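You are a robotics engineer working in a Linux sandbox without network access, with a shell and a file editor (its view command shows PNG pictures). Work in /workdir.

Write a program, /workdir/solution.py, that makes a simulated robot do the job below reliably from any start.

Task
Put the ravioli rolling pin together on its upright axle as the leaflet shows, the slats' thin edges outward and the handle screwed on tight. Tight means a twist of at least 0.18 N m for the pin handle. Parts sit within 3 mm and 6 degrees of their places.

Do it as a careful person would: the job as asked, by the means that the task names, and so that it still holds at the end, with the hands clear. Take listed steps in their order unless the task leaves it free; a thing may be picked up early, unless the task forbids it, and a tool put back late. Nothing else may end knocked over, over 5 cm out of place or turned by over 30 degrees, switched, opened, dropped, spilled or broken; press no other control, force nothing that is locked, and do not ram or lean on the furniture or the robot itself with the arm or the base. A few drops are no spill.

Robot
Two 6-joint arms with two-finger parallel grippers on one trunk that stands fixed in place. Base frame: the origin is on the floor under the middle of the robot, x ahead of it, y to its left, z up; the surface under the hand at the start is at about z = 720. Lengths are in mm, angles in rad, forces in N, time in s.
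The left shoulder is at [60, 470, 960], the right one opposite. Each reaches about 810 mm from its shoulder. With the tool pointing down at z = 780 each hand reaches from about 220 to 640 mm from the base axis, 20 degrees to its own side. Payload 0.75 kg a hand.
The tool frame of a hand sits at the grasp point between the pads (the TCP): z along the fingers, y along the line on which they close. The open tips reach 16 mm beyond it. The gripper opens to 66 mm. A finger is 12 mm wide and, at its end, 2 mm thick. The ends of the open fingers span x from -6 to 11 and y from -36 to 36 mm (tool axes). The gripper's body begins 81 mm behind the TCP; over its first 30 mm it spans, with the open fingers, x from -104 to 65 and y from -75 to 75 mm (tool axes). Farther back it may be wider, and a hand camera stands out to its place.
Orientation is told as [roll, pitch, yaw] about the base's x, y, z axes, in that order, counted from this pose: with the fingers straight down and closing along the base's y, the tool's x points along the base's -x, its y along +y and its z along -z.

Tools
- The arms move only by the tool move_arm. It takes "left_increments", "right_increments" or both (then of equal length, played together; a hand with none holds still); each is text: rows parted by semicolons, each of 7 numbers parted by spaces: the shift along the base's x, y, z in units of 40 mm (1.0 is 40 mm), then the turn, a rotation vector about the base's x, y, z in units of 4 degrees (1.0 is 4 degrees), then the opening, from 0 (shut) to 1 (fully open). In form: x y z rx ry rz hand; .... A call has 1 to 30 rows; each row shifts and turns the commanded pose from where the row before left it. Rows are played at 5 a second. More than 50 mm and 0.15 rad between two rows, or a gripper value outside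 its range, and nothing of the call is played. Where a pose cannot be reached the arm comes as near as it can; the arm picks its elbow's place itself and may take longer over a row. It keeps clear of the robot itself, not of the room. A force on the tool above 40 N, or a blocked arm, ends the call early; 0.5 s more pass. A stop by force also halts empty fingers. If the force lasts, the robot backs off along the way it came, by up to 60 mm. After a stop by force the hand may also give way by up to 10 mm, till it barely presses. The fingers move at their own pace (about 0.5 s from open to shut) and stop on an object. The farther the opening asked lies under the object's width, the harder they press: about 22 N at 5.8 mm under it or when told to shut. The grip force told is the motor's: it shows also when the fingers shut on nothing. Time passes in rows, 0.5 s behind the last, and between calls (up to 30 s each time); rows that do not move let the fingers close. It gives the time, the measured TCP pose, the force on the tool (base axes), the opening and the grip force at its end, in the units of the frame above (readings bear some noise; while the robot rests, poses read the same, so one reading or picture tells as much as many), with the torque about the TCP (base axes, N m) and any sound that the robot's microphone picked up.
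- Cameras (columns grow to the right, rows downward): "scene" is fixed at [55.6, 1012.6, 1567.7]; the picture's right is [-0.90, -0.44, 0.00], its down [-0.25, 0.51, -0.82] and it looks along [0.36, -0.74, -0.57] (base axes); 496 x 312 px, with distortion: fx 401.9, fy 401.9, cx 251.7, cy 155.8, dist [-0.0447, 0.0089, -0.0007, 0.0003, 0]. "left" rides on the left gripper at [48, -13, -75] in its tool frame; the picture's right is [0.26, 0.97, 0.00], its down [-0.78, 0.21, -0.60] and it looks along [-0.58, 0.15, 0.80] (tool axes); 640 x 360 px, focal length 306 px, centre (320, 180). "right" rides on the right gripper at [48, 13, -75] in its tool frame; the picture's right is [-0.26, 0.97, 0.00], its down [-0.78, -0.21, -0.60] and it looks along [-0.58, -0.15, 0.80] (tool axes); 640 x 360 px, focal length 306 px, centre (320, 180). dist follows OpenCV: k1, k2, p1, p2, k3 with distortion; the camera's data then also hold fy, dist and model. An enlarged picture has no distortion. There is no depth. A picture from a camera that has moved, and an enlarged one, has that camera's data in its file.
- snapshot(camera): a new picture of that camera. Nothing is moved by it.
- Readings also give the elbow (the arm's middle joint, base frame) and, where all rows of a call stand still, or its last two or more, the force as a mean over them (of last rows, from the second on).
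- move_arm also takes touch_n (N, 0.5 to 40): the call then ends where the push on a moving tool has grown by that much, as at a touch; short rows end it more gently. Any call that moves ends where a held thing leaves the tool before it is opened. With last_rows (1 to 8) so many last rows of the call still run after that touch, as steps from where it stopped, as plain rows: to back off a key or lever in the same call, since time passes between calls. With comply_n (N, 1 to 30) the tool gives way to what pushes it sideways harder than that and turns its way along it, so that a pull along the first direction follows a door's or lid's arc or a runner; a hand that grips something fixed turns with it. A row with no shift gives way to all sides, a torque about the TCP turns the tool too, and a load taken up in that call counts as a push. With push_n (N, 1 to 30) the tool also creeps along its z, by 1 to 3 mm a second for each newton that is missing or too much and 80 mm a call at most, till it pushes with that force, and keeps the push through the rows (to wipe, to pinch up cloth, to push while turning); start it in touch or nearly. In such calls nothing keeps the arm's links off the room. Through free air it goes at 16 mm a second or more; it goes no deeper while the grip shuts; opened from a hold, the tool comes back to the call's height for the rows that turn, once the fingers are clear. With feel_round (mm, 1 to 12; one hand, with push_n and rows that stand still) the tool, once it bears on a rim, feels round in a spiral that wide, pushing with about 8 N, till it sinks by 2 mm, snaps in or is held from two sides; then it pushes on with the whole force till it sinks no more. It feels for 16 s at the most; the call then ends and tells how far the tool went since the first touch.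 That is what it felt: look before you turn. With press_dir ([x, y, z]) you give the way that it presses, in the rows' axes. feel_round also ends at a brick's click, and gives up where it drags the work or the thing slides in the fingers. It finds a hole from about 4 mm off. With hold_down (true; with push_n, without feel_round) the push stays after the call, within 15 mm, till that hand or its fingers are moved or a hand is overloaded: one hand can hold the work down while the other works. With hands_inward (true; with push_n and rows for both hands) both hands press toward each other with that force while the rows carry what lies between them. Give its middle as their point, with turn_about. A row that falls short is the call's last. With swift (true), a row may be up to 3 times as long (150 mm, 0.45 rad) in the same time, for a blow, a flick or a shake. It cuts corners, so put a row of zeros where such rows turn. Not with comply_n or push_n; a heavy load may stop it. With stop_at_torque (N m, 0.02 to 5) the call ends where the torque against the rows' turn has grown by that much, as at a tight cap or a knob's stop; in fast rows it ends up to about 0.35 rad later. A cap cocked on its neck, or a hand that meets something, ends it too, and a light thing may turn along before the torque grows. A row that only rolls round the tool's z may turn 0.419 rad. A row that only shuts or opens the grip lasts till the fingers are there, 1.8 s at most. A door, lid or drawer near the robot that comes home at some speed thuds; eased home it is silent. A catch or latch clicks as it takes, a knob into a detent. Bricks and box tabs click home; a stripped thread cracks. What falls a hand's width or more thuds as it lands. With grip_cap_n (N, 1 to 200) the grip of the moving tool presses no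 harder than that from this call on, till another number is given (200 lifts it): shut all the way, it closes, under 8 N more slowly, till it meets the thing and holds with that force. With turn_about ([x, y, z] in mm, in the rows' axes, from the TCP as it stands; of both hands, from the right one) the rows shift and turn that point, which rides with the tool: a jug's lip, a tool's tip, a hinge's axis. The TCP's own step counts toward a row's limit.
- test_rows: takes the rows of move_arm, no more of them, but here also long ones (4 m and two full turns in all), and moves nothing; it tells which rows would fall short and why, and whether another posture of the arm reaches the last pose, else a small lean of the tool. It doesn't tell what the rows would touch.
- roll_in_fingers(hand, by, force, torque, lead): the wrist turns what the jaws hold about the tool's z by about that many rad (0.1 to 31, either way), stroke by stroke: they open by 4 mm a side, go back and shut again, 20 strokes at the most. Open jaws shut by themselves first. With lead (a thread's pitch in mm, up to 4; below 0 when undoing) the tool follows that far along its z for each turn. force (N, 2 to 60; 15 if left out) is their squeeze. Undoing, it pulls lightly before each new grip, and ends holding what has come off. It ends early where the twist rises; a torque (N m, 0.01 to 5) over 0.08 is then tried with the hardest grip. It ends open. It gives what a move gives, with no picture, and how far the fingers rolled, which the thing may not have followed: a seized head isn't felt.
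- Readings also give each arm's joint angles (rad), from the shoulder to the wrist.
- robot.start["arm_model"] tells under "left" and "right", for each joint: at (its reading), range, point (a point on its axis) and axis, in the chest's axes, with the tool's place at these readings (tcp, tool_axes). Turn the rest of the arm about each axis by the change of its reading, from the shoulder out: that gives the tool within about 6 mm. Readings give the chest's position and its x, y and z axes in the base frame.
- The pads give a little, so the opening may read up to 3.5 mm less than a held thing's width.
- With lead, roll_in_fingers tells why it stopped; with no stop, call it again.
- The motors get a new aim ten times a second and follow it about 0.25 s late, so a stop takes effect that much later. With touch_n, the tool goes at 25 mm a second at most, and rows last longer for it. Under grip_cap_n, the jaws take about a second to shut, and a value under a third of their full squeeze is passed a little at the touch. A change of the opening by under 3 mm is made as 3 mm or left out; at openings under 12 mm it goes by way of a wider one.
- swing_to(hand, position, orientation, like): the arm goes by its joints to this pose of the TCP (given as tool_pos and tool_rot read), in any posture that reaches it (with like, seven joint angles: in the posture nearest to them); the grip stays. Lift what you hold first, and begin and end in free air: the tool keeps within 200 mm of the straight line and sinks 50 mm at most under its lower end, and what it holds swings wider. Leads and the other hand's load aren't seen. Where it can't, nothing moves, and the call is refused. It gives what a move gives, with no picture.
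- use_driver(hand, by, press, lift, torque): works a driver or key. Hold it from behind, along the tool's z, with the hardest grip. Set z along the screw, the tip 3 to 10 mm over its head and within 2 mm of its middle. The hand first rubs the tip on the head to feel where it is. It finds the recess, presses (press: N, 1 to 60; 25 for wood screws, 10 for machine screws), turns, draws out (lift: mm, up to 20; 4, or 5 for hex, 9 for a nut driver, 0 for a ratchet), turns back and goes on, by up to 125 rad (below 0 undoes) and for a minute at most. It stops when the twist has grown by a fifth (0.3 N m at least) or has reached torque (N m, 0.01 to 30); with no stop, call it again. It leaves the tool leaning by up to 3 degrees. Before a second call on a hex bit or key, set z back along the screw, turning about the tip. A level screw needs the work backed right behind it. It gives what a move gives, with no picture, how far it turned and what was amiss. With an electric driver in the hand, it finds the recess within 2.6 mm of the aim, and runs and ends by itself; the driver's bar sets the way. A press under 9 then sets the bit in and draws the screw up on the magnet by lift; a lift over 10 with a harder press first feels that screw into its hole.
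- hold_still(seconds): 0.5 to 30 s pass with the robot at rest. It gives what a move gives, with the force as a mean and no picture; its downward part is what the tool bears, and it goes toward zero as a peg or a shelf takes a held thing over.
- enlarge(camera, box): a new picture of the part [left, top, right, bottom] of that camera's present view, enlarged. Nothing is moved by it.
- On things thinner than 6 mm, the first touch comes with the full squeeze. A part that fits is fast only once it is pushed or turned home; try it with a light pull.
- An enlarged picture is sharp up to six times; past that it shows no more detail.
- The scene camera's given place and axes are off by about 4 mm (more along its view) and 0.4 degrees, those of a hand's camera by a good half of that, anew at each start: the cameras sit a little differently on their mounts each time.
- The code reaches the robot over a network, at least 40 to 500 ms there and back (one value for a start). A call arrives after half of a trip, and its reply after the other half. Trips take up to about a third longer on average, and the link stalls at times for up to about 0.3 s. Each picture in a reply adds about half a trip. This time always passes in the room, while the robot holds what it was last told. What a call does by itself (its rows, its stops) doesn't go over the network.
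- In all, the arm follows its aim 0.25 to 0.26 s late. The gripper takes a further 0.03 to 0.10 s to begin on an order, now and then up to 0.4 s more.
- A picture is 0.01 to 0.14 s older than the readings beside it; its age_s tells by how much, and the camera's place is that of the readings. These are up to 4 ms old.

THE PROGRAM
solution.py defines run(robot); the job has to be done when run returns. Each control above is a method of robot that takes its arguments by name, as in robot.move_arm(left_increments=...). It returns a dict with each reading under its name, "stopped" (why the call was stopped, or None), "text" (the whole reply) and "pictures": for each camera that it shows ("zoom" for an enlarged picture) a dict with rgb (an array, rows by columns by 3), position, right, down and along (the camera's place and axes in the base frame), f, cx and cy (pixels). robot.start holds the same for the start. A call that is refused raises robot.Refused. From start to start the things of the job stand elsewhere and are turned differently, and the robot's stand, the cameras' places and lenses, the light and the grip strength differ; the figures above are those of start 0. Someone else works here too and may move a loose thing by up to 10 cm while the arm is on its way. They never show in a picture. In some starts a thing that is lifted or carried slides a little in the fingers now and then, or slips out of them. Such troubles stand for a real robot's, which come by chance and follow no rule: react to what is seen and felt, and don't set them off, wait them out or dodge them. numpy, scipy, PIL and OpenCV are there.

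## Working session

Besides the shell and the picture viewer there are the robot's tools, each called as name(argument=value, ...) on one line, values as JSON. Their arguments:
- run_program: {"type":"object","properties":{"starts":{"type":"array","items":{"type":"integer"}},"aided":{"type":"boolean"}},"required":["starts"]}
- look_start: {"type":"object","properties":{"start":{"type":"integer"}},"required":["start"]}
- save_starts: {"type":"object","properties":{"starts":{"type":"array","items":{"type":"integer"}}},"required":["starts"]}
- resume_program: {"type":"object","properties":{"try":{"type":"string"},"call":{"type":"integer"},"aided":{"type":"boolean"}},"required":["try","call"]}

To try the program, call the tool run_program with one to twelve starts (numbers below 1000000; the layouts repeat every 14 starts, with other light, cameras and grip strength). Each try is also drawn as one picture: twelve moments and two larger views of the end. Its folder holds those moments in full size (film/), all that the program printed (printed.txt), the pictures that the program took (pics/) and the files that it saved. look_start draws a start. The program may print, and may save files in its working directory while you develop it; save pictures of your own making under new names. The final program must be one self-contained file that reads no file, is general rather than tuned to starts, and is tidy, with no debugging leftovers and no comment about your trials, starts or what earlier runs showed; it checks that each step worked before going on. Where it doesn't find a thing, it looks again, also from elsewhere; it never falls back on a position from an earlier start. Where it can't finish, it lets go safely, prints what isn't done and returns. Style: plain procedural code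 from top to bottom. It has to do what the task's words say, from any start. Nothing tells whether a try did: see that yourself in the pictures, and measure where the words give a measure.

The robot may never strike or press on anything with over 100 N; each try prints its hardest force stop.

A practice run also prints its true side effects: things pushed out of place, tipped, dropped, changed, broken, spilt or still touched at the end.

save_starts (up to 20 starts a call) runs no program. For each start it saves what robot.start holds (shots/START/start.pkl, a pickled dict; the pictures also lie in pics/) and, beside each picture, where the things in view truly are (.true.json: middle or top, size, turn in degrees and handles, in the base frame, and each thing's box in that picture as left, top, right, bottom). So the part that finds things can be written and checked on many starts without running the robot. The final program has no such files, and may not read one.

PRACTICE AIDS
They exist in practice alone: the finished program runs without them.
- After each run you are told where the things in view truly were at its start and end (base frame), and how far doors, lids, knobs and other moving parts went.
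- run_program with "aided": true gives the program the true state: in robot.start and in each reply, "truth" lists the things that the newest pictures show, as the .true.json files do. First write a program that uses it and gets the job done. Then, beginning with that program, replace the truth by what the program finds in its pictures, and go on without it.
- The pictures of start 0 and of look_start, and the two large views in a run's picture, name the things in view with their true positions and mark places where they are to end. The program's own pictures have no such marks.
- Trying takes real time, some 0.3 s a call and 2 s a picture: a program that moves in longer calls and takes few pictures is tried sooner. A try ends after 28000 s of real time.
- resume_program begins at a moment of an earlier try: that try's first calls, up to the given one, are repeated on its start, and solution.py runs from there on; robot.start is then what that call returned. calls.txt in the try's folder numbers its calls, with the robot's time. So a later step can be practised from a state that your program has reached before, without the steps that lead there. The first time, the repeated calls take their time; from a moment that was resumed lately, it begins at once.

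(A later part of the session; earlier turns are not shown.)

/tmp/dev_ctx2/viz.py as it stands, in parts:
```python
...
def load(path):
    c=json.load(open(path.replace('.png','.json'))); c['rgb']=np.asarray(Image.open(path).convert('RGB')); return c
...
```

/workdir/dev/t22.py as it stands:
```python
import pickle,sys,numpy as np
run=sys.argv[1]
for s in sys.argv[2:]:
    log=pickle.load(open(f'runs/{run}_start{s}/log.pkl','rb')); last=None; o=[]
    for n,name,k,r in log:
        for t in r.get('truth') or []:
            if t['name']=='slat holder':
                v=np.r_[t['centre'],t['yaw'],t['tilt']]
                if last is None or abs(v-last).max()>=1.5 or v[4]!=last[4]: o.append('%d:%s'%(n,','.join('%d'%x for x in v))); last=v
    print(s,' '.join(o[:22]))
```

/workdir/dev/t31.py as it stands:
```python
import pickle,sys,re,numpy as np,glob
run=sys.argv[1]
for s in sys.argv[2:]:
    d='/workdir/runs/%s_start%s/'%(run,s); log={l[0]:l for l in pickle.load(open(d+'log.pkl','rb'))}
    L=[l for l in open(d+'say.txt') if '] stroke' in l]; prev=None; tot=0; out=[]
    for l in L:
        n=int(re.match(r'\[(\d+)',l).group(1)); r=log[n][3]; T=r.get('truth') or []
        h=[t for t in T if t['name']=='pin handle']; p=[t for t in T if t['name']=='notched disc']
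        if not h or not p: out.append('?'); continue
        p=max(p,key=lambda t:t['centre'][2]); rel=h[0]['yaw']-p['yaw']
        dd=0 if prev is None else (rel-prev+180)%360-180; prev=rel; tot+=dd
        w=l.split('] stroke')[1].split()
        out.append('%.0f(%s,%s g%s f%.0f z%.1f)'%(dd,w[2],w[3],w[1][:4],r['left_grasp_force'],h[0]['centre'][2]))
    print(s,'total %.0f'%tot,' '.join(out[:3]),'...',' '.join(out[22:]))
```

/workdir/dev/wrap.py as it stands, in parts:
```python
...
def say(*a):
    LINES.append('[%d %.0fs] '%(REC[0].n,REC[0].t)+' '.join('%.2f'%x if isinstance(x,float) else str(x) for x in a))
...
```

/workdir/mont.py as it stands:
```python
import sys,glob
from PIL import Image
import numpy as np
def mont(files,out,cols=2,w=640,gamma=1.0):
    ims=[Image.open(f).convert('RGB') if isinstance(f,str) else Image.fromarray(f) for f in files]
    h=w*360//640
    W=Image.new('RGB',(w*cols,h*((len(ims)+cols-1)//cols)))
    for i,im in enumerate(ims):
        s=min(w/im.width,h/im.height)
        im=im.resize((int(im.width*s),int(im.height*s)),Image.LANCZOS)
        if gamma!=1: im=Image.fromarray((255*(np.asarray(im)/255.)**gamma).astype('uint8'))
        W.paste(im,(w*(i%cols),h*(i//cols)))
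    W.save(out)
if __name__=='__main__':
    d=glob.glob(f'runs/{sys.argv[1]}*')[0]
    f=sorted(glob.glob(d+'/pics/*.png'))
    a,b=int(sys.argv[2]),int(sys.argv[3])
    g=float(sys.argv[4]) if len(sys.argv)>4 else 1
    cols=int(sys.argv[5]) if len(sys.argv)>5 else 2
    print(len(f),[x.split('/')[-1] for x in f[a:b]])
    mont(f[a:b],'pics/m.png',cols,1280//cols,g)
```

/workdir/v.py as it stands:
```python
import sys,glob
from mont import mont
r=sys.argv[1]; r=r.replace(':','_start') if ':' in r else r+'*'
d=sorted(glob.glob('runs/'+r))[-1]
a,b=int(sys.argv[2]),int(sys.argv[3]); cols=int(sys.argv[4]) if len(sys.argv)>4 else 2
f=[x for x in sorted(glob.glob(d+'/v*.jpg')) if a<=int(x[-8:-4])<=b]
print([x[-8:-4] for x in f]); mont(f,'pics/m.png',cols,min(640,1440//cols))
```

```bash
cd /workdir && python3 dev/t31.py 029 28 29 30 31 32 33 34 35 36 37 38 39; python3 dev/t22.py 029 28 29 30 31 32 33 34 35 36 37 38 39; sed -n '/^\[3[4-9][0-9] /,/^\[6[3-9][0-9] /p' runs/029_start33/say.txt | grep -v 'settle\|  obs' | cut -c1-230 | head -90
```

```text
28 total -2213 0(0.15,0.01 g52.4 f0 z1023.0) 0(0.19,-0.03 g52.4 f0 z1023.0) -90(0.21,-0.07 g24.4 f24 z1023.0) ... -89(0.20,-0.14 g24.4 f24 z1017.0) -92(0.17,-0.07 g24.4 f24 z1016.0) -89(0.20,-0.10 g24.4 f24 z1016.0) -90(0.34,-0.24 g24.4 f24 z1016.0) -47(0.45,-0.31 g24.6 f24 z1016.0) 0(0.41,-0.33 g24.6 f24 z1016.0) 1(0.49,-0.22 g24.6 f24 z1016.0)
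29 total -2227 0(0.15,-0.02 g52.2 f0 z1023.0) 0(0.19,0.01 g52.2 f0 z1023.0) -91(0.24,-0.15 g24.2 f29 z1023.0) ... -91(0.25,-0.10 g24.6 f29 z1017.0) -89(0.27,-0.13 g24.4 f29 z1016.0) -90(0.33,0.00 g24.5 f29 z1016.0) -89(0.40,-0.28 g24.4 f29 z1016.0) -50(0.51,-0.41 g24.4 f28 z1016.0) -2(0.50,-0.31 g24.4 f28 z1016.0) -1(0.47,-0.32 g24.4 f28 z1016.0)
30 total -2214 0(0.18,-0.02 g52.2 f0 z1023.0) 0(0.16,-0.05 g52.2 f0 z1023.0) -90(0.21,-0.09 g24.3 f25 z1023.0) ... -89(0.22,-0.10 g24.3 f25 z1017.0) -92(0.17,-0.08 g24.3 f25 z1016.0) -89(0.20,-0.09 g24.3 f25 z1016.0) -90(0.29,-0.16 g24.3 f25 z1016.0) -44(0.41,-0.27 g24.7 f25 z1016.0) -2(0.38,-0.30 g24.5 f25 z1016.0) -1(0.40,-0.36 g24.5 f25 z1016.0) 0(0.44,-0.22 g24.3 f25 z1016.0)
31 total -2212 0(0.23,-0.05 g52.2 f0 z1023.0) 0(0.21,-0.01 g52.2 f0 z1023.0) -89(0.26,-0.06 g24.4 f26 z1023.0) ... -88(0.21,-0.04 g24.4 f26 z1017.0) -92(0.22,-0.09 g24.4 f26 z1016.0) -87(0.20,0.00 g24.4 f26 z1016.0) -91(0.28,-0.09 g24.4 f26 z1016.0) -47(0.41,-0.22 g24.6 f26 z1016.0) 0(0.42,-0.27 g24.6 f26 z1016.0) 0(0.42,-0.27 g24.6 f26 z1016.0) -1(0.41,-0.24 g24.4 f26 z1016.0)
32 total -2198 0(0.22,-0.01 g52.4 f0 z1023.0) 0(0.16,0.02 g52.4 f0 z1023.0) -90(0.21,-0.11 g24.4 f20 z1023.0) ... -89(0.17,-0.07 g24.4 f20 z1017.0) -92(0.25,-0.08 g24.9 f20 z1016.0) -89(0.18,-0.07 g24.4 f20 z1016.0) -89(0.23,-0.19 g24.9 f20 z1016.0) -36(0.33,-0.23 g24.4 f20 z1016.0) -1(0.32,-0.21 g24.4 f20 z1016.0) 0(0.31,-0.27 g24.4 f20 z1016.0) -1(0.23,-0.22 g24.4 f20 z1016.0)
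33 total -2218 0(0.20,-0.03 g52.2 f0 z1023.0) 0(0.17,-0.02 g52.2 f0 z1023.0) -90(0.23,-0.09 g24.5 f31 z1023.0) ... -90(0.20,-0.13 g24.5 f31 z1017.0) -91(0.23,-0.04 g24.5 f31 z1016.0) -89(0.21,-0.10 g24.5 f32 z1016.0) -91(0.28,-0.16 g24.1 f30 z1016.0) -48(0.40,-0.37 g24.5 f31 z1016.0) -5(0.53,-0.40 g24.5 f31 z1016.0) -1(0.51,-0.38 g24.5 f31 z1016.0) 0(0.45,-0.36 g24.5 f30 z1016.0)
34 total -2217 0(0.14,-0.02 g52.2 f0 z1023.0) 0(0.12,-0.02 g52.2 f0 z1023.0) -89(0.15,-0.09 g24.3 f33 z1023.0) ... -89(0.17,-0.09 g24.3 f33 z1017.0) -90(0.21,-0.13 g24.6 f33 z1016.0) -89(0.16,-0.09 g24.3 f33 z1016.0) -89(0.32,-0.21 g24.6 f33 z1016.0) -58(0.52,-0.42 g24.3 f33 z1016.0) 0(0.44,-0.38 g24.3 f32 z1016.0) -1(0.43,-0.32 g24.3 f32 z1016.0)
35 total -2226 0(0.23,-0.04 g52.2 f0 z1023.0) 0(0.17,0.00 g52.2 f0 z1023.0) -90(0.24,-0.04 g24.4 f33 z1023.0) ... -89(0.30,-0.09 g24.4 f33 z1017.0) -91(0.24,0.03 g24.4 f34 z1016.0) -90(0.21,0.01 g24.4 f33 z1016.0) -89(0.33,-0.11 g24.4 f33 z1016.0) -64(0.47,-0.30 g24.4 f33 z1016.0) -2(0.38,-0.20 g24.2 f33 z1016.0) 0(0.37,-0.23 g24.2 f32 z1016.0) -1(0.25,-0.13 g24.2 f33 z1016.0)
36 total -2229 0(0.19,-0.03 g52.2 f0 z1023.0) 0(0.20,-0.07 g52.2 f0 z1023.0) -90(0.23,-0.13 g24.4 f29 z1023.0) ... -89(0.21,-0.14 g24.4 f29 z1017.0) -92(0.24,-0.09 g24.4 f29 z1016.0) -89(0.23,-0.15 g24.4 f29 z1016.0) -91(0.34,-0.22 g24.4 f29 z1016.0) -59(0.43,-0.14 g24.4 f29 z1016.0) -1(0.37,-0.23 g24.4 f29 z1016.0) 0(0.35,-0.24 g24.4 f29 z1016.0) 0(0.41,-0.29 g24.4 f29 z1016.0)
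37 total -2221 0(0.12,-0.05 g52.2 f0 z1023.0) 0(0.13,0.04 g52.2 f0 z1023.0) -89(0.16,-0.15 g24.3 f32 z1023.0) ... -90(0.22,-0.15 g24.5 f33 z1017.0) -91(0.15,-0.11 g24.1 f33 z1016.0) -90(0.21,0.02 g24.5 f33 z1016.0) -90(0.31,-0.23 g24.1 f33 z1016.0) -52(0.41,-0.30 g24.1 f33 z1016.0) 0(0.40,-0.26 g24.1 f33 z1016.0) -1(0.35,-0.26 g24.1 f33 z1016.0) 0(0.31,-0.29 g24.3 f33 z1016.0)
38 total -2223 0(0.13,-0.02 g52.0 f0 z1024.0) 0(0.10,0.01 g52.0 f0 z1024.0) -91(0.10,-0.07 g24.0 f33 z1024.0) ... -90(0.18,-0.11 g24.0 f33 z1017.0) -90(0.17,-0.04 g24.4 f33 z1017.0) -89(0.22,-0.09 g24.0 f33 z1017.0) -91(0.25,-0.18 g24.4 f33 z1017.0) -59(0.56,-0.36 g24.4 f33 z1017.0) 0(0.53,-0.41 g24.0 f33 z1017.0) -1(0.59,-0.41 g24.0 f33 z1017.0)
39 total -2227 0(0.10,-0.11 g52.3 f0 z1023.0) 0(0.14,-0.10 g52.3 f0 z1023.0) -89(0.19,0.01 g24.2 f30 z1023.0) ... -91(0.20,-0.10 g24.6 f31 z1017.0) -90(0.17,-0.15 g24.2 f31 z1016.0) -90(0.29,-0.10 g24.6 f31 z1016.0) -88(0.34,-0.14 g24.2 f31 z1016.0) -58(0.51,-0.30 g24.6 f31 z1016.0) -2(0.52,-0.35 g24.6 f31 z1016.0) 0(0.52,-0.43 g24.6 f31 z1016.0)
28 1:505,180,747,-90,0
29 1:512,167,747,-91,0 272:489,183,747,-82,0 524:486,185,747,-82,0
30 1:470,265,747,-105,0 358:468,266,747,-105,0
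31 1:563,182,747,-111,0 441:536,202,747,-101,0 464:532,204,747,-101,0 539:530,204,747,-102,0
32 1:536,196,747,-82,0
33 1:488,157,747,-100,0 665:466,179,747,-90,0 759:464,179,747,-91,0
34 1:485,144,747,-81,0 414:464,162,747,-73,0 523:462,162,747,-72,0
35 1:571,268,747,-111,0 417:546,284,748,-102,1 418:545,284,748,-102,0 786:543,285,747,-102,0
36 1:494,196,747,-90,0 466:469,210,747,-82,0 749:467,210,747,-81,0
37 1:527,166,747,-127,0 438:523,168,747,-123,0 558:530,160,747,-116,0 672:530,163,747,-116,0 704:502,175,747,-112,0 849:502,180,814,-114,3 850:503,180,747,-116,0
38 1:508,201,747,-93,0 415:483,223,748,-85,0 722:480,224,747,-85,0
39 1:505,230,747,-90,0 281:478,252,747,-81,0 576:476,252,747,-80,0 720:473,251,747,-81,0
[347 469s] direct disc 3.38 [347.5  34.6 724. ]
[364 490s] gap disc 56.50 31.10
[366 493s] seat 2.25 [0.6 0.7 0.7 0.5 1.2 2.4]
[383 511s] lowest 240.00 240
[386 517s] dip 253.70 243.70 250.84 [ 0.5  0.4 -7.1 -0.1  0.   0.1] [5.1, -4.4, 3.4]
[390 521s] lowest 240.00 240
[392 525s] dip 253.70 243.70 251.14 [ 1.   1.4 -7.4  0.1 -0.2  0.1] [-9.9, 7.1, 0.5]
[398 531s] lowest 240.00 240
[400 535s] dip 253.70 243.70 251.06 [-1.7  2.2 -7.3  0.6  0.2 -0.3] [8.2, -4.7, 5.4]
[405 540s] lowest 240.00 240
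[410 548s] dip 253.70 243.70 250.70 [-2.   1.3 -7.  -0.1  0.1  0.2] [2.3, -2.3, 3.5]
[410 548s] TROUBLE the disc won't go down the axle
[420 559s] touch -1.75
[424 563s] direct disc 3.38 [334.2  33.8 724. ]
[437 578s] gap disc 56.50 31.20
[439 581s] seat 2.25 [0.6 0.7 0.7 0.4 1.2 2.4]
[452 596s] lowest 240.00 240
[455 601s] dip 253.70 243.70 251.87 [-1.5  2.7 -8.1  0.8  0.2 -0.1] [10.6, -7.0, 8.1]
[460 606s] lowest 240.00 240
[467 617s] dip 253.70 243.70 253.17 [-2.3  1.8 -9.5  0.1  0.2  0. ] [8.9, -6.4, 6.4]
[472 622s] lowest 240.00 240
[481 636s] dip 253.70 243.70 253.82 [ -2.1   2.4 -10.1   0.3   0.3   0. ] [10.4, -7.8, 6.9]
[483 637s] lowest 240.00 240
[485 641s] dip 253.70 243.70 253.06 [-1.2  1.7 -9.3  0.4  0.2 -0.3] [9.5, -7.0, 8.2]
[485 641s] TROUBLE the disc won't go down the axle
[488 644s] seat 2.25 [0.6 0.7 0.7 0.5 1.1 2.4]
[496 652s] lowest 240.00 240
[503 663s] dip 253.70 243.70 258.14 [ -1.9   1.5 -14.4   0.2   0.3   0.1] [-3.2, 3.6, 6.8]
[505 664s] TROUBLE the disc is not to be seen in the fingers
[515 678s] touch 0.54
[519 683s] direct disc 3.29 [371.1  -0.4 724. ]
[537 705s] gap disc 56.50 31.10
[539 708s] seat 2.07 [ 0.9  0.8  0.6 -0.4  1.2 -2.4]
[550 720s] lowest 240.00 240
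[558 732s] dip 253.70 243.70 251.47 [-0.1 -0.  -7.8 -0.1 -0.2 -0.2] [-0.3, -0.1, 1.0]
[562 736s] lowest 240.00 240
[574 754s] dip 253.70 243.70 264.63 [ -1.2  -0.2 -20.9   0.5   0.6  -0.1] [2.7, -2.9, 12.8]
[587 770s] lowest 240.00 240
[599 788s] dip 253.70 243.70 266.19 [ -2.1  -0.2 -22.5   0.4   0.7  -0. ] [4.2, -5.5, 14.2]
[607 797s] lowest 240.00 240
[619 815s] dip 253.70 243.70 267.23 [ -1.8   0.3 -23.5   0.3   0.9  -0. ] [4.9, -6.6, 12.9]
[619 815s] TROUBLE the disc won't go down the axle
[622 818s] seat 2.25 [ 0.9  0.7  1.  -0.7  1.  -2.2]
```

View /workdir/runs/029_start33/film.png

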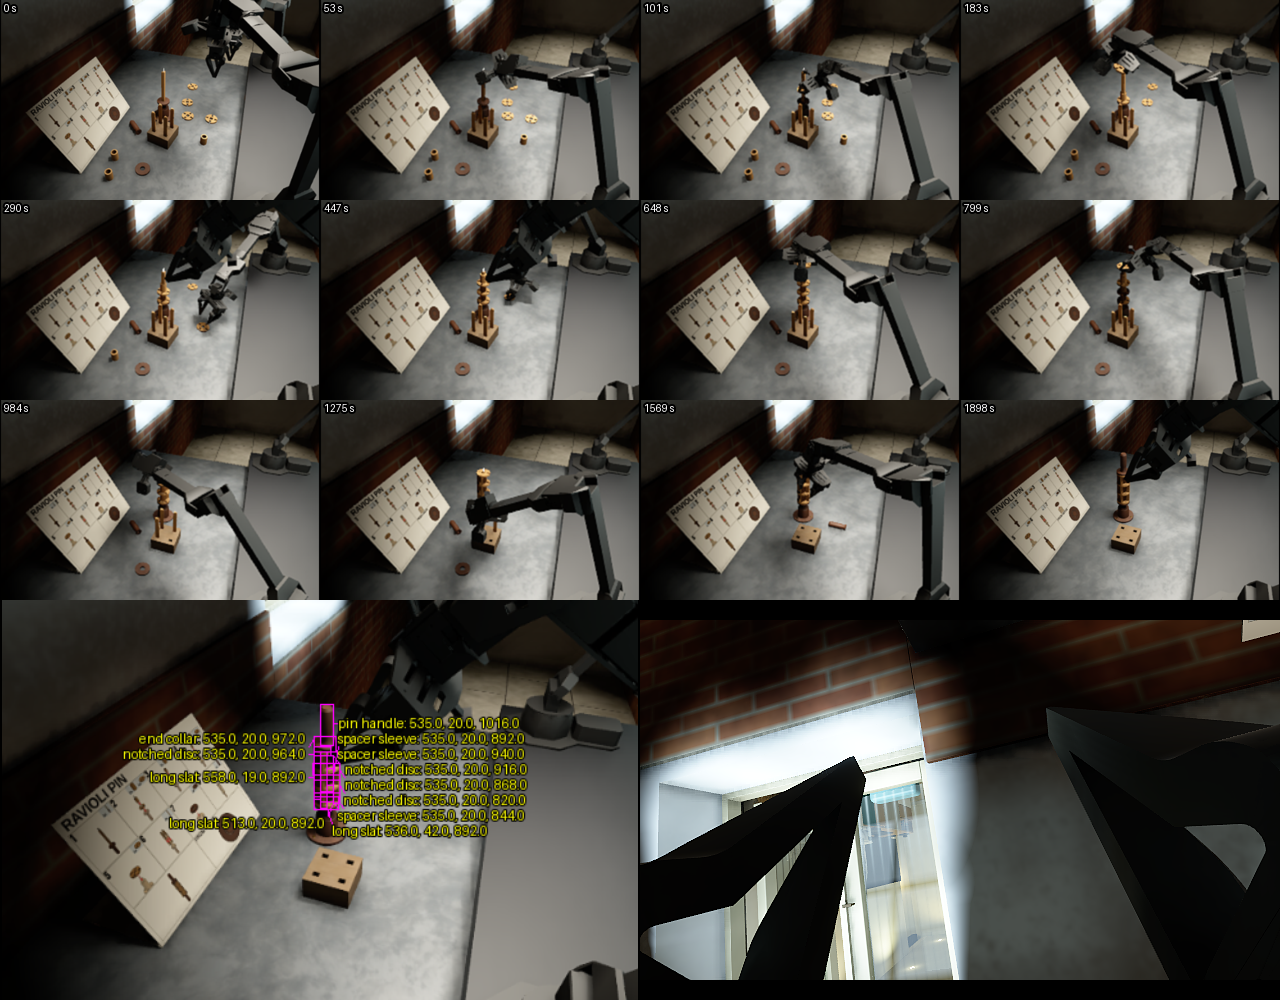

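```bash
cd /workdir && sed -n '/^\[3[4-9][0-9] /,/^\[41[0-9] /p' runs/029_start33/say.txt | head -70 | cut -c1-200; python3 v.py 029:33 365 410 3
```

```text
[347 469s] direct disc 3.38 [347.5  34.6 724. ]
[356 481s]   settle 37.16 -> 0.37 in 3
[357 481s]   obs l disc loose True share 0.89 247 [ 0.3 -0.2  0.2] [0.1 0.1 0. ]
[358 483s]   settle 13.75 -> 1.56 in 1
[359 483s]   obs l disc loose True share 0.88 249 [ 0.2 -0.   0. ] [ 0.1  0.  -0. ]
[362 488s]   settle 3.32 -> 0.67 in 3
[364 490s] gap disc 56.50 31.10
[366 493s]   obs l disc held True share 0.93 245 [-0.1  0.1  0.5] [ 0.2 -0.1 -0. ]
[366 493s] seat 2.25 [0.6 0.7 0.7 0.5 1.2 2.4]
[374 502s]   settle 3.57 -> 0.73 in 2
[375 502s]   obs l disc held True share 0.90 244 [ 0.  -0.   0.1] [-0.1  0.1  0. ]
[375 502s]   obs l axle fixed True share 0.67 33 [-0.7 -0.4  1.4] [ 0.  -0.8 -0.6]
[376 504s]   settle 2.84 -> 0.60 in 1
[377 504s]   obs l disc held True share 0.89 244 [ 0. -0.  0.] [-0.1  0.   0. ]
[377 504s]   obs l axle fixed True share 0.69 32 [-0.5  0.6  1.5] [ 0.7 -1.3 -0.4]
[382 511s]   settle 2.14 -> 0.99 in 5
[383 511s]   obs l disc held True share 0.91 244 [ 0. -0.  0.] [-0. -0.  0.]
[383 511s]   obs l axle fixed True share 0.67 36 [0.1 0.2 0.1] [-0.   0.   0.2]
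[383 511s] lowest 240.00 240
[385 514s]   settle 4.48 -> 0.58 in 2
[386 517s] dip 253.70 243.70 250.84 [ 0.5  0.4 -7.1 -0.1  0.   0.1] [5.1, -4.4, 3.4]
[389 521s]   settle 2.80 -> 1.37 in 2
[390 521s]   obs l disc held True share 0.91 246 [-0.  -0.   0.1] [-0.1  0.2  0. ]
[390 521s]   obs l axle fixed True share 0.70 33 [-0.3 -0.4 -0.2] [ 0.2  0.2 -0.1]
[390 521s] lowest 240.00 240
[391 523s]   settle 5.39 -> 0.53 in 1
[392 525s] dip 253.70 243.70 251.14 [ 1.   1.4 -7.4  0.1 -0.2  0.1] [-9.9, 7.1, 0.5]
[393 526s]   settle 1.90 -> 1.90 in 0
[394 526s]   obs l disc held True share 0.91 246 [ 0. -0.  0.] [-0.  0.  0.]
[394 526s]   obs l axle fixed True share 0.77 35 [0.5 0.2 0.5] [0.1 0.3 0.4]
[397 531s]   settle 2.49 -> 1.02 in 3
[398 531s]   obs l disc held True share 0.90 245 [-0.  0.  0.] [-0.  0.  0.]
[398 531s]   obs l axle fixed True share 0.70 37 [-0.5  0.2 -0.2] [ 0.  -0.1  0.3]
[398 531s] lowest 240.00 240
[399 533s]   settle 4.31 -> 0.62 in 1
[400 535s] dip 253.70 243.70 251.06 [-1.7  2.2 -7.3  0.6  0.2 -0.3] [8.2, -4.7, 5.4]
[401 536s]   settle 2.24 -> 2.24 in 0
[402 536s]   obs l disc held True share 0.91 245 [-0. -0.  0.] [-0. -0.  0.]
[402 536s]   obs l axle fixed True share 0.69 36 [0.3 0.2 0. ] [0.2 0.2 0.3]
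[404 540s]   settle 2.60 -> 0.84 in 2
[405 540s]   obs l disc held True share 0.90 245 [-0.  0.  0.] [-0. -0.  0.]
[405 540s]   obs l axle fixed True share 0.69 39 [0.1 0.1 0.2] [-0.1 -0.2  0.7]
[405 540s] lowest 240.00 240
[409 546s]   settle 4.29 -> 0.70 in 4
[410 548s] dip 253.70 243.70 250.70 [-2.   1.3 -7.  -0.1  0.1  0.2] [2.3, -2.3, 3.5]
['0366', '0371', '0375', '0377', '0383', '0390', '0394', '0398', '0402', '0405']
```

View /workdir/pics/m.png

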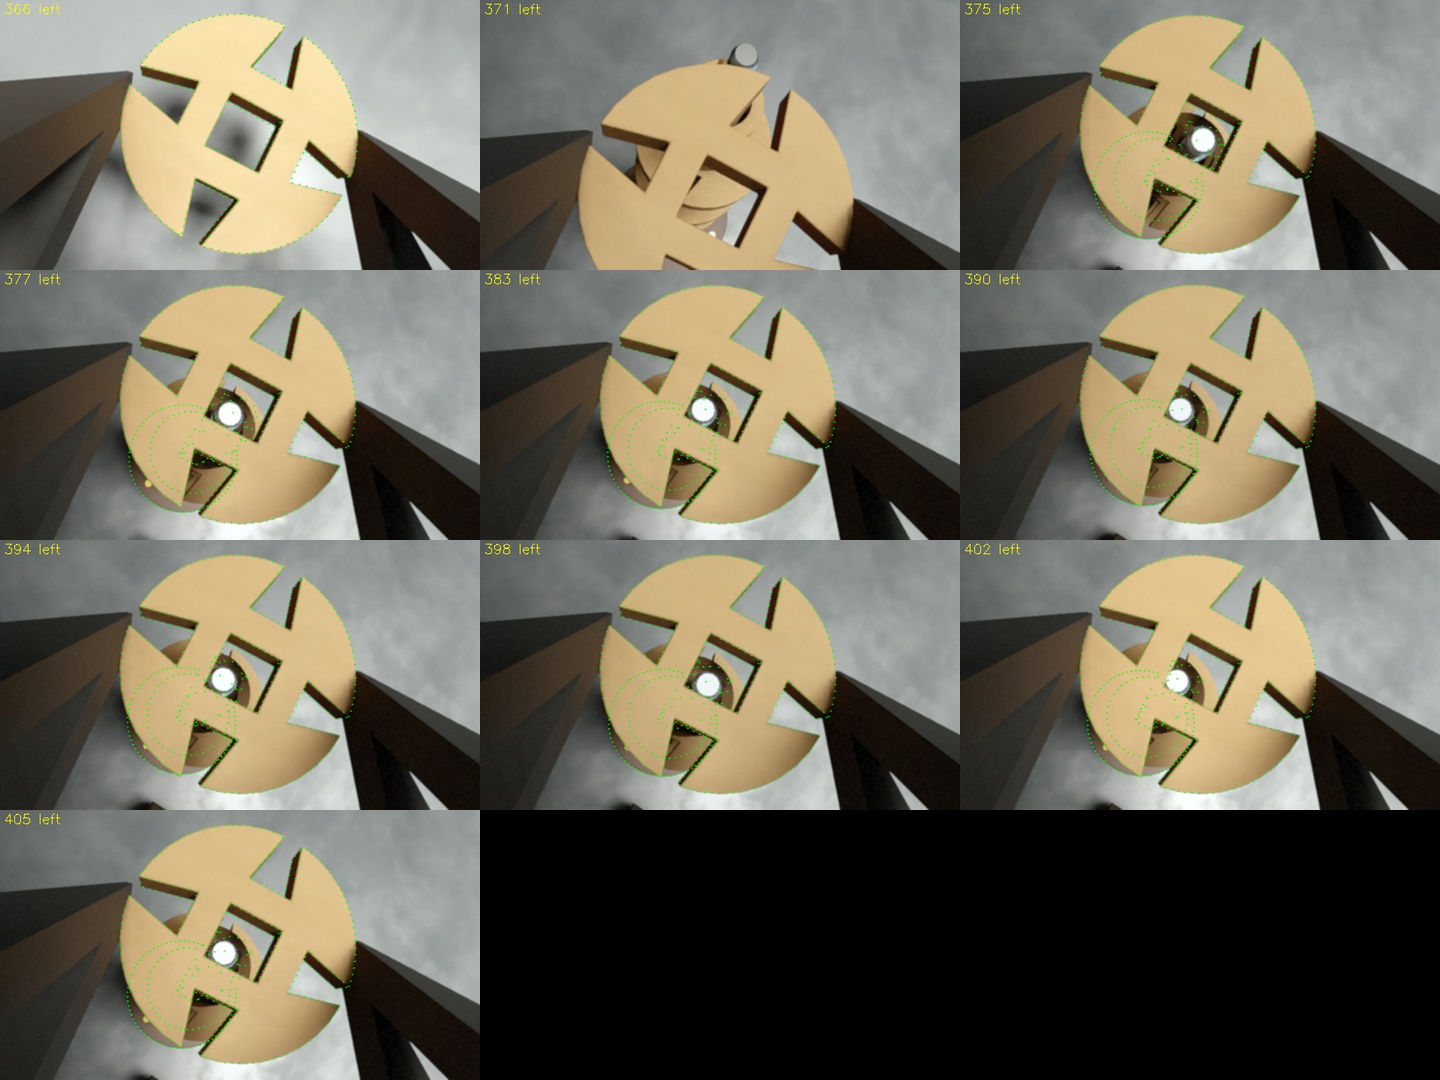

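```bash
cd /workdir && cat > dev/t33.py <<'E'
import pickle,sys,re,numpy as np,glob
run=sys.argv[1]; a,b=map(int,sys.argv[2:4])
d='/workdir/runs/%s/'%run.replace(':','_start'); log=pickle.load(open(d+'log.pkl','rb'))
for n,name,k,r in log:
    if a<=n<=b and r.get('truth'):
        T=r['truth']; ax=[t for t in T if t['name']=='pin axle']; ds=sorted([t for t in T if t['name']=='notched disc'],key=lambda t:-t['centre'][2])
        print(n,name,[(t['centre'],t['yaw'],t['tilt']) for t in ds[:2]],[(t['centre'],t['yaw']) for t in ax])
E
python3 dev/t33.py 029:33 366 412; python3 dev/t33.py 029:33 450 460;  python3 dev/t33.py 029:33 548 576; python3 dev/t33.py 029:33 622 645; sed -n '/^\[62[0-9] /,/^\[65[0-9] /p' runs/029_start33/say.txt | cut -c1-200
```

```text
366 enlarge [([535.0, 20.0, 916.0], 180.0, 0), ([535.0, 20.0, 868.0], -91.0, 0)] [([535.0, 20.0, 859.0], -91.0)]
367 swing_to [([535.0, 20.0, 916.0], 180.0, 0), ([535.0, 20.0, 868.0], -91.0, 0)] [([535.0, 20.0, 859.0], -91.0)]
368 swing_to [([450.0, -2.0, 995.0], 169.0, 12), ([535.0, 20.0, 916.0], 180.0, 0)] [([535.0, 20.0, 859.0], -91.0)]
369 swing_to [([511.0, 32.0, 1025.0], 176.0, 7), ([535.0, 20.0, 916.0], 180.0, 0)] [([535.0, 20.0, 859.0], -91.0)]
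370 swing_to [([526.0, 65.0, 1011.0], 179.0, 1), ([535.0, 20.0, 916.0], 180.0, 0)] [([535.0, 20.0, 859.0], -91.0)]
371 enlarge [([526.0, 66.0, 1011.0], 179.0, 0), ([535.0, 20.0, 916.0], 180.0, 0)] [([535.0, 20.0, 859.0], -91.0)]
372 move_arm [([534.0, 20.0, 1002.0], 179.0, 0), ([535.0, 20.0, 916.0], 180.0, 0)] [([535.0, 20.0, 859.0], -91.0)]
373 move_arm [([539.0, 17.0, 1008.0], 179.0, 2), ([535.0, 20.0, 916.0], 180.0, 0)] [([535.0, 20.0, 859.0], -91.0)]
374 move_arm [([537.0, 20.0, 995.0], 180.0, 1), ([535.0, 20.0, 916.0], 180.0, 0)] [([535.0, 20.0, 859.0], -91.0)]
375 enlarge [([537.0, 20.0, 995.0], 180.0, 1), ([535.0, 20.0, 916.0], 180.0, 0)] [([535.0, 20.0, 859.0], -91.0)]
376 move_arm [([534.0, 19.0, 998.0], 179.0, 0), ([535.0, 20.0, 916.0], 180.0, 0)] [([535.0, 20.0, 859.0], -91.0)]
377 enlarge [([534.0, 19.0, 997.0], 179.0, 0), ([535.0, 20.0, 916.0], 180.0, 0)] [([535.0, 20.0, 859.0], -91.0)]
378 move_arm [([531.0, 19.0, 1001.0], 178.0, 1), ([535.0, 20.0, 916.0], 180.0, 0)] [([535.0, 20.0, 859.0], -91.0)]
379 move_arm [([533.0, 17.0, 1002.0], 178.0, 1), ([535.0, 20.0, 916.0], 180.0, 0)] [([535.0, 20.0, 859.0], -91.0)]
380 move_arm [([535.0, 17.0, 999.0], 179.0, 1), ([535.0, 20.0, 916.0], 180.0, 0)] [([535.0, 20.0, 859.0], -91.0)]
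381 move_arm [([531.0, 19.0, 997.0], 178.0, 1), ([535.0, 20.0, 916.0], 180.0, 0)] [([535.0, 20.0, 859.0], -91.0)]
382 move_arm [([532.0, 19.0, 998.0], 179.0, 0), ([535.0, 20.0, 916.0], 180.0, 0)] [([535.0, 20.0, 859.0], -91.0)]
383 enlarge [([532.0, 19.0, 998.0], 179.0, 0), ([535.0, 20.0, 916.0], 180.0, 0)] [([535.0, 20.0, 859.0], -91.0)]
384 move_arm [([532.0, 17.0, 982.0], 179.0, 1), ([535.0, 20.0, 916.0], 180.0, 0)] [([535.0, 20.0, 859.0], -91.0)]
385 move_arm [([532.0, 19.0, 983.0], 179.0, 1), ([535.0, 20.0, 916.0], 180.0, 0)] [([535.0, 20.0, 859.0], -91.0)]
386 move_arm [([532.0, 18.0, 977.0], 179.0, 1), ([535.0, 19.0, 916.0], 180.0, 0)] [([535.0, 20.0, 859.0], -91.0)]
387 move_arm [([530.0, 19.0, 1002.0], 178.0, 1), ([535.0, 20.0, 916.0], 180.0, 0)] [([535.0, 20.0, 859.0], -91.0)]
388 move_arm [([534.0, 17.0, 1004.0], 179.0, 1), ([535.0, 20.0, 916.0], 180.0, 0)] [([535.0, 20.0, 859.0], -91.0)]
389 move_arm [([532.0, 19.0, 1000.0], 178.0, 1), ([535.0, 20.0, 916.0], 180.0, 0)] [([535.0, 20.0, 859.0], -91.0)]
390 enlarge [([532.0, 19.0, 1000.0], 178.0, 1), ([535.0, 20.0, 916.0], 180.0, 0)] [([535.0, 20.0, 859.0], -91.0)]
391 move_arm [([532.0, 18.0, 982.0], 179.0, 1), ([535.0, 20.0, 916.0], 180.0, 0)] [([535.0, 20.0, 859.0], -91.0)]
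392 move_arm [([531.0, 16.0, 977.0], 178.0, 0), ([534.0, 19.0, 916.0], 180.0, 0)] [([534.0, 19.0, 859.0], -91.0)]
393 move_arm [([531.0, 19.0, 998.0], 179.0, 1), ([534.0, 20.0, 916.0], 180.0, 0)] [([535.0, 20.0, 859.0], -91.0)]
394 enlarge [([531.0, 19.0, 998.0], 179.0, 1), ([534.0, 20.0, 916.0], 180.0, 0)] [([535.0, 20.0, 859.0], -91.0)]
395 move_arm [([536.0, 17.0, 1006.0], 179.0, 1), ([534.0, 20.0, 916.0], 180.0, 0)] [([535.0, 20.0, 859.0], -91.0)]
396 move_arm [([534.0, 17.0, 1002.0], 179.0, 1), ([534.0, 20.0, 916.0], 180.0, 0)] [([535.0, 20.0, 859.0], -91.0)]
397 move_arm [([533.0, 18.0, 998.0], 179.0, 1), ([534.0, 20.0, 916.0], 180.0, 0)] [([535.0, 20.0, 859.0], -91.0)]
398 enlarge [([533.0, 18.0, 997.0], 179.0, 1), ([534.0, 20.0, 916.0], 180.0, 0)] [([535.0, 20.0, 859.0], -91.0)]
399 move_arm [([533.0, 17.0, 984.0], 180.0, 0), ([534.0, 20.0, 916.0], 180.0, 0)] [([535.0, 20.0, 859.0], -91.0)]
400 move_arm [([534.0, 16.0, 978.0], 180.0, 1), ([535.0, 19.0, 916.0], 180.0, 0)] [([535.0, 19.0, 859.0], -91.0)]
401 move_arm [([531.0, 19.0, 1003.0], 179.0, 1), ([535.0, 20.0, 916.0], 180.0, 0)] [([535.0, 20.0, 859.0], -91.0)]
402 enlarge [([531.0, 19.0, 1003.0], 179.0, 1), ([535.0, 20.0, 916.0], 180.0, 0)] [([535.0, 20.0, 859.0], -91.0)]
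403 move_arm [([538.0, 17.0, 1004.0], -180.0, 1), ([535.0, 20.0, 916.0], 180.0, 0)] [([535.0, 20.0, 859.0], -91.0)]
404 move_arm [([533.0, 18.0, 997.0], 180.0, 0), ([535.0, 20.0, 916.0], 180.0, 0)] [([535.0, 20.0, 859.0], -91.0)]
405 enlarge [([533.0, 18.0, 997.0], 180.0, 0), ([535.0, 20.0, 916.0], 180.0, 0)] [([535.0, 20.0, 859.0], -91.0)]
406 move_arm [([534.0, 17.0, 987.0], -180.0, 0), ([535.0, 20.0, 916.0], 180.0, 0)] [([535.0, 20.0, 859.0], -91.0)]
407 move_arm [([536.0, 18.0, 985.0], -180.0, 1), ([535.0, 20.0, 916.0], 180.0, 0)] [([535.0, 20.0, 859.0], -91.0)]
408 move_arm [([533.0, 17.0, 985.0], -179.0, 1), ([535.0, 20.0, 916.0], 180.0, 0)] [([535.0, 20.0, 859.0], -91.0)]
409 move_arm [([533.0, 18.0, 985.0], -180.0, 1), ([535.0, 20.0, 916.0], 180.0, 0)] [([535.0, 20.0, 859.0], -91.0)]
410 move_arm [([535.0, 16.0, 977.0], -180.0, 1), ([535.0, 20.0, 916.0], 180.0, 0)] [([535.0, 20.0, 859.0], -91.0)]
411 move_arm [([535.0, 16.0, 977.0], -180.0, 1), ([535.0, 20.0, 916.0], 180.0, 0)] [([535.0, 20.0, 859.0], -91.0)]
412 move_arm [([534.0, 17.0, 1012.0], -180.0, 2), ([535.0, 20.0, 916.0], 180.0, 0)] [([535.0, 20.0, 859.0], -91.0)]
450 move_arm [([532.0, 17.0, 1004.0], 180.0, 1), ([534.0, 20.0, 916.0], 180.0, 0)] [([534.0, 20.0, 859.0], -91.0)]
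451 move_arm [([532.0, 17.0, 1002.0], 180.0, 1), ([534.0, 20.0, 916.0], 180.0, 0)] [([534.0, 20.0, 859.0], -91.0)]
452 enlarge [([532.0, 17.0, 1002.0], 180.0, 1), ([534.0, 20.0, 916.0], 180.0, 0)] [([534.0, 20.0, 859.0], -91.0)]
453 move_arm [([533.0, 17.0, 982.0], -180.0, 1), ([535.0, 20.0, 916.0], 180.0, 0)] [([535.0, 20.0, 859.0], -91.0)]
454 move_arm [([532.0, 16.0, 983.0], -180.0, 1), ([535.0, 20.0, 916.0], 180.0, 0)] [([535.0, 20.0, 859.0], -91.0)]
455 move_arm [([534.0, 14.0, 977.0], -180.0, 1), ([535.0, 18.0, 916.0], 180.0, 1)] [([535.0, 19.0, 859.0], -91.0)]
456 move_arm [([532.0, 17.0, 1004.0], -180.0, 2), ([535.0, 20.0, 916.0], 180.0, 0)] [([535.0, 20.0, 859.0], -91.0)]
457 enlarge [([532.0, 17.0, 1004.0], -180.0, 3), ([535.0, 20.0, 916.0], 180.0, 0)] [([535.0, 20.0, 859.0], -91.0)]
458 move_arm [([533.0, 15.0, 1003.0], -180.0, 2), ([535.0, 20.0, 916.0], 180.0, 0)] [([535.0, 20.0, 859.0], -91.0)]
459 move_arm [([533.0, 16.0, 998.0], -180.0, 3), ([535.0, 20.0, 916.0], 180.0, 0)] [([535.0, 20.0, 859.0], -91.0)]
460 enlarge [([533.0, 16.0, 998.0], -180.0, 3), ([535.0, 20.0, 916.0], 180.0, 0)] [([535.0, 20.0, 859.0], -91.0)]
548 move_arm [([537.0, 17.0, 1002.0], -180.0, 1), ([535.0, 20.0, 916.0], 179.0, 0)] [([535.0, 20.0, 859.0], -92.0)]
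549 move_arm [([538.0, 17.0, 996.0], -179.0, 1), ([535.0, 20.0, 916.0], 179.0, 0)] [([535.0, 20.0, 859.0], -92.0)]
550 enlarge [([538.0, 17.0, 996.0], -179.0, 1), ([535.0, 20.0, 916.0], 179.0, 0)] [([535.0, 20.0, 859.0], -92.0)]
551 move_arm [([537.0, 16.0, 984.0], 180.0, 1), ([535.0, 20.0, 916.0], 179.0, 0)] [([535.0, 20.0, 859.0], -92.0)]
552 move_arm [([537.0, 16.0, 981.0], 180.0, 1), ([535.0, 19.0, 916.0], 179.0, 0)] [([535.0, 19.0, 859.0], -92.0)]
553 move_arm [([536.0, 18.0, 981.0], -180.0, 1), ([535.0, 19.0, 916.0], 179.0, 0)] [([535.0, 19.0, 859.0], -92.0)]
554 move_arm [([537.0, 17.0, 987.0], -180.0, 0), ([535.0, 19.0, 916.0], 179.0, 0)] [([535.0, 19.0, 859.0], -92.0)]
555 move_arm [([537.0, 17.0, 987.0], 180.0, 1), ([535.0, 19.0, 916.0], 179.0, 0)] [([535.0, 19.0, 859.0], -92.0)]
556 move_arm [([537.0, 15.0, 981.0], 180.0, 1), ([535.0, 19.0, 916.0], 179.0, 0)] [([535.0, 19.0, 859.0], -92.0)]
557 move_arm [([536.0, 17.0, 981.0], 180.0, 1), ([535.0, 20.0, 916.0], 179.0, 0)] [([535.0, 20.0, 859.0], -92.0)]
558 move_arm [([536.0, 17.0, 977.0], -180.0, 1), ([535.0, 20.0, 916.0], 179.0, 0)] [([535.0, 20.0, 859.0], -92.0)]
559 move_arm [([536.0, 17.0, 1006.0], -180.0, 1), ([535.0, 20.0, 916.0], 178.0, 0)] [([535.0, 20.0, 859.0], -92.0)]
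560 enlarge [([536.0, 17.0, 1006.0], -180.0, 1), ([535.0, 20.0, 916.0], 178.0, 0)] [([535.0, 20.0, 859.0], -92.0)]
561 move_arm [([536.0, 16.0, 998.0], -180.0, 1), ([535.0, 20.0, 916.0], 178.0, 0)] [([535.0, 20.0, 859.0], -92.0)]
562 enlarge [([536.0, 16.0, 998.0], -180.0, 1), ([535.0, 20.0, 916.0], 178.0, 0)] [([535.0, 20.0, 859.0], -92.0)]
563 move_arm [([537.0, 15.0, 994.0], -180.0, 1), ([535.0, 20.0, 916.0], 178.0, 0)] [([535.0, 20.0, 859.0], -92.0)]
564 move_arm [([537.0, 15.0, 994.0], 180.0, 1), ([535.0, 21.0, 916.0], 178.0, 0)] [([535.0, 20.0, 859.0], -92.0)]
565 move_arm [([537.0, 15.0, 994.0], 180.0, 1), ([535.0, 20.0, 916.0], 178.0, 0)] [([535.0, 20.0, 859.0], -92.0)]
566 move_arm [([536.0, 15.0, 994.0], -180.0, 1), ([535.0, 20.0, 916.0], 178.0, 0)] [([535.0, 20.0, 859.0], -93.0)]
567 move_arm [([536.0, 15.0, 994.0], -180.0, 1), ([535.0, 20.0, 916.0], 178.0, 0)] [([535.0, 20.0, 859.0], -93.0)]
568 move_arm [([536.0, 16.0, 994.0], -180.0, 1), ([535.0, 21.0, 916.0], 178.0, 0)] [([535.0, 21.0, 859.0], -93.0)]
569 move_arm [([537.0, 16.0, 994.0], -180.0, 1), ([535.0, 21.0, 916.0], 178.0, 0)] [([535.0, 20.0, 859.0], -93.0)]
570 move_arm [([536.0, 15.0, 994.0], -180.0, 1), ([535.0, 20.0, 916.0], 178.0, 0)] [([535.0, 20.0, 859.0], -93.0)]
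571 move_arm [([536.0, 16.0, 994.0], -180.0, 1), ([534.0, 21.0, 916.0], 178.0, 1)] [([534.0, 21.0, 859.0], -93.0)]
572 move_arm [([535.0, 16.0, 994.0], -180.0, 1), ([534.0, 21.0, 916.0], 178.0, 1)] [([534.0, 21.0, 859.0], -93.0)]
573 move_arm [([536.0, 15.0, 994.0], 180.0, 1), ([535.0, 21.0, 916.0], 178.0, 0)] [([535.0, 20.0, 859.0], -93.0)]
574 move_arm [([536.0, 16.0, 994.0], 180.0, 8), ([535.0, 21.0, 916.0], 178.0, 0)] [([535.0, 20.0, 859.0], -93.0)]
575 move_arm [([534.0, 16.0, 1001.0], -180.0, 10), ([535.0, 20.0, 916.0], 177.0, 0)] [([535.0, 20.0, 859.0], -93.0)]
576 enlarge [([534.0, 16.0, 1001.0], -180.0, 10), ([535.0, 20.0, 916.0], 177.0, 0)] [([535.0, 20.0, 859.0], -93.0)]
622 enlarge [([534.0, 18.0, 1020.0], -180.0, 2), ([535.0, 20.0, 916.0], 177.0, 0)] [([535.0, 20.0, 859.0], -93.0)]
623 swing_to [([517.0, 7.0, 1042.0], 179.0, 2), ([535.0, 20.0, 916.0], 177.0, 0)] [([535.0, 20.0, 859.0], -93.0)]
624 swing_to [([489.0, 23.0, 1009.0], 180.0, 3), ([535.0, 20.0, 916.0], 177.0, 0)] [([535.0, 20.0, 859.0], -93.0)]
625 enlarge [([489.0, 23.0, 1009.0], 180.0, 3), ([535.0, 20.0, 916.0], 177.0, 0)] [([535.0, 20.0, 859.0], -93.0)]
626 move_arm [([533.0, 16.0, 1000.0], -180.0, 3), ([535.0, 20.0, 916.0], 177.0, 0)] [([535.0, 20.0, 859.0], -93.0)]
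627 enlarge [([533.0, 16.0, 1000.0], -180.0, 3), ([535.0, 20.0, 916.0], 177.0, 0)] [([535.0, 20.0, 859.0], -93.0)]
628 move_arm [([536.0, 15.0, 997.0], -180.0, 3), ([535.0, 20.0, 916.0], 177.0, 0)] [([535.0, 20.0, 859.0], -93.0)]
629 move_arm [([535.0, 18.0, 995.0], -179.0, 3), ([535.0, 20.0, 916.0], 177.0, 0)] [([535.0, 20.0, 859.0], -93.0)]
630 move_arm [([535.0, 17.0, 997.0], -179.0, 2), ([535.0, 20.0, 916.0], 177.0, 0)] [([535.0, 20.0, 859.0], -93.0)]
631 enlarge [([535.0, 17.0, 998.0], -179.0, 2), ([535.0, 20.0, 916.0], 177.0, 0)] [([535.0, 20.0, 859.0], -93.0)]
632 move_arm [([535.0, 18.0, 982.0], 180.0, 1), ([535.0, 20.0, 916.0], 177.0, 0)] [([535.0, 20.0, 859.0], -93.0)]
633 move_arm [([535.0, 17.0, 972.0], -180.0, 2), ([535.0, 18.0, 916.0], 178.0, 1)] [([535.0, 19.0, 859.0], -92.0)]
634 move_arm [([537.0, 18.0, 967.0], -180.0, 1), ([536.0, 19.0, 916.0], 179.0, 1)] [([536.0, 19.0, 859.0], -92.0)]
635 move_arm [([536.0, 18.0, 966.0], -180.0, 1), ([536.0, 19.0, 916.0], 179.0, 1)] [([536.0, 19.0, 859.0], -92.0)]
636 move_arm [([535.0, 20.0, 964.0], -180.0, 0), ([535.0, 20.0, 916.0], 179.0, 0)] [([535.0, 20.0, 859.0], -92.0)]
637 move_arm [([535.0, 20.0, 964.0], -180.0, 0), ([535.0, 20.0, 916.0], 179.0, 0)] [([535.0, 20.0, 859.0], -92.0)]
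638 snapshot [([535.0, 20.0, 964.0], -180.0, 0), ([535.0, 20.0, 916.0], 179.0, 0)] [([535.0, 20.0, 859.0], -92.0)]
639 swing_to [([535.0, 20.0, 964.0], -180.0, 0), ([535.0, 20.0, 916.0], 179.0, 0)] [([535.0, 20.0, 859.0], -92.0)]
640 swing_to [([535.0, 20.0, 964.0], -180.0, 0), ([535.0, 20.0, 916.0], 179.0, 0)] [([535.0, 20.0, 859.0], -92.0)]
641 snapshot [([535.0, 20.0, 964.0], -180.0, 0), ([535.0, 20.0, 916.0], 179.0, 0)] [([535.0, 20.0, 859.0], -92.0)]
642 enlarge [([535.0, 20.0, 964.0], -180.0, 0), ([535.0, 20.0, 916.0], 179.0, 0)] [([535.0, 20.0, 859.0], -92.0)]
643 enlarge [([535.0, 20.0, 964.0], -180.0, 0), ([535.0, 20.0, 916.0], 179.0, 0)] [([535.0, 20.0, 859.0], -92.0)]
644 enlarge [([535.0, 20.0, 964.0], -180.0, 0), ([535.0, 20.0, 916.0], 179.0, 0)] [([535.0, 20.0, 859.0], -92.0)]
645 enlarge [([535.0, 20.0, 964.0], -180.0, 0), ([535.0, 20.0, 916.0], 179.0, 0)] [([535.0, 20.0, 859.0], -92.0)]
[622 818s]   obs l disc held True share 0.85 244 [0.1 0.  0.4] [ 0.8 -0.2 -0.1]
[622 818s] seat 2.25 [ 0.9  0.7  1.  -0.7  1.  -2.2]
[626 823s]   settle 2.38 -> 2.38 in 0
[627 823s]   obs l disc held True share 0.84 244 [0.1 0.1 0.3] [ 0.6 -0.1 -0.1]
[627 823s]   obs l axle fixed True share 0.69 62 [-0.1  0.3 -0.3] [-0.3  0.  -0.4]
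[630 827s]   settle 2.59 -> 0.82 in 3
[631 827s]   obs l disc held True share 0.86 244 [0.1 0.1 0.2] [ 0.4 -0.  -0.1]
[631 827s]   obs l axle fixed True share 0.76 54 [0.  0.3 0.1] [-0.5  0.1  0.1]
[631 827s] lowest 240.00 240
[632 829s]   settle 4.79 -> 0.40 in 1
[633 831s] dip 253.70 243.70 246.82 [ 0.5  0.8 -3.1 -0.2 -0.4 -0.1] [0.2, 0.8, 2.0]
[634 833s] lower 240.00 241.04 [-1.2 -0.3 -1.   0.1  0.1 -0.3] [7.4, -10.3, 1.1]
[638 837s]   obs l disc placed False share 0.63 57 [ 0.7  1.4 -3.8] [ 0.4 -0.2 -0.1]
[638 837s] dis[5,6,0] sle[5,6,2] dis[5,7,1] sle[5,6,1] dis[5,6,1] sle[5,6,1] dis[5,6,1] sla[3,6,0] sla[3,6,0] sla[4,5,0] sla[3,7,0] col[1,7,0] han[4,8,0] axl[5,6,1] hol[3,6,0]
[638 837s] MARK part7
[642 841s] facing [ 73. 157.  24.   4.  21. 318.  21. 473.]
[642 841s]   obs l slat stored True share 0.73 210 [-0.4  0.8 -0.3] [ 0.3 -0.1 -0. ]
[643 841s] facing [ 92. 158.  54. 461.  37. 338.  24.  10.]
[643 841s]   obs l slat stored True share 0.92 274 [-0.6  1.4 -0.9] [ 0.1 -0.  -0. ]
[644 841s] facing [ 97. 155.  58. 468.  50. 330.  49. -12.]
[644 841s]   obs l slat stored True share 0.98 343 [-1.3  1.2 -0.5] [ 0.2 -0.1 -0. ]
[645 841s] facing [ 96. 156.  33. 481.  29. 301.  29. -11.]
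[645 841s]   obs l slat stored True share 0.96 253 [-0.3  0.2  0.2] [ 0.1 -0.5 -0. ]
[645 841s] room 0.21 0.60 [-31.   22.5   0. ]
[655 857s]   settle 33.81 -> 1.25 in 2
```

```bash
cd /workdir && for d in runs/028_start* runs/029_start*; do echo -n "${d#runs/} "; python3 - $d <<'E'
import sys,re
o=[]
for l in open(sys.argv[1]+'/say.txt'):
    m=re.match(r'\[\d+ \d+s\] dip (\S+) (\S+) (\S+)',l)
    if m: o.append(('d' if m[1]=='253.70' else 's' if m[1].startswith('248') else 'h') if float(m[3])<float(m[2])+4 else 'X')
    if 'MARK part' in l: o.append(' ')
print(''.join(o))
E
done
```

```text
028_start14 Xd d d d d d d s Xs s s d h 
028_start15 d d d d Xd d d s Xs s s d Xh 
028_start17 d d d d d d d s s s s d h 
028_start19 d d d d d d d s Xs s s d h 
028_start20 d d d d d d d Xs s s s d h 
028_start21 d d d d d d d s s Xs Xs d h 
028_start22 d d Xd d d d d s s s Xs d h 
028_start23 d d d d d d d s s XsXXXXXXs 
028_start24 d d d d d d d s Xs s XXXXXX
028_start25 d d Xd d d d d Xs Xs Xs Xs d h 
028_start26 d d d d d d d XXs s Xs s d h 
028_start27 d d d d d d d s s s Xs d h 
029_start28 d d d d d Xd d s Xs Xs s d h 
029_start29 d d d d d d d Xs s Xs Xs d h 
029_start30 d d d d d d d s s s Xs d h 
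029_start31 d d d d Xd d d s Xs s Xs d h 
029_start32 d d d d d d d s s s s d h 
029_start33 d d d d d d XXXXXXXXXXXXXd s Xs Xs XXs d h 
029_start34 d d d d d d d Xs Xs Xs s d h 
029_start35 d d d d Xd d d Xs Xs Xs Xs d h 
029_start36 d d d d d d d s Xs Xs s d h 
029_start37 d d d d d d d Xs s Xs Xs d h 
029_start38 d d d d d Xd d s s Xs Xs d Xh 
029_start39 d d d d d d d Xs s s Xs d h 
```

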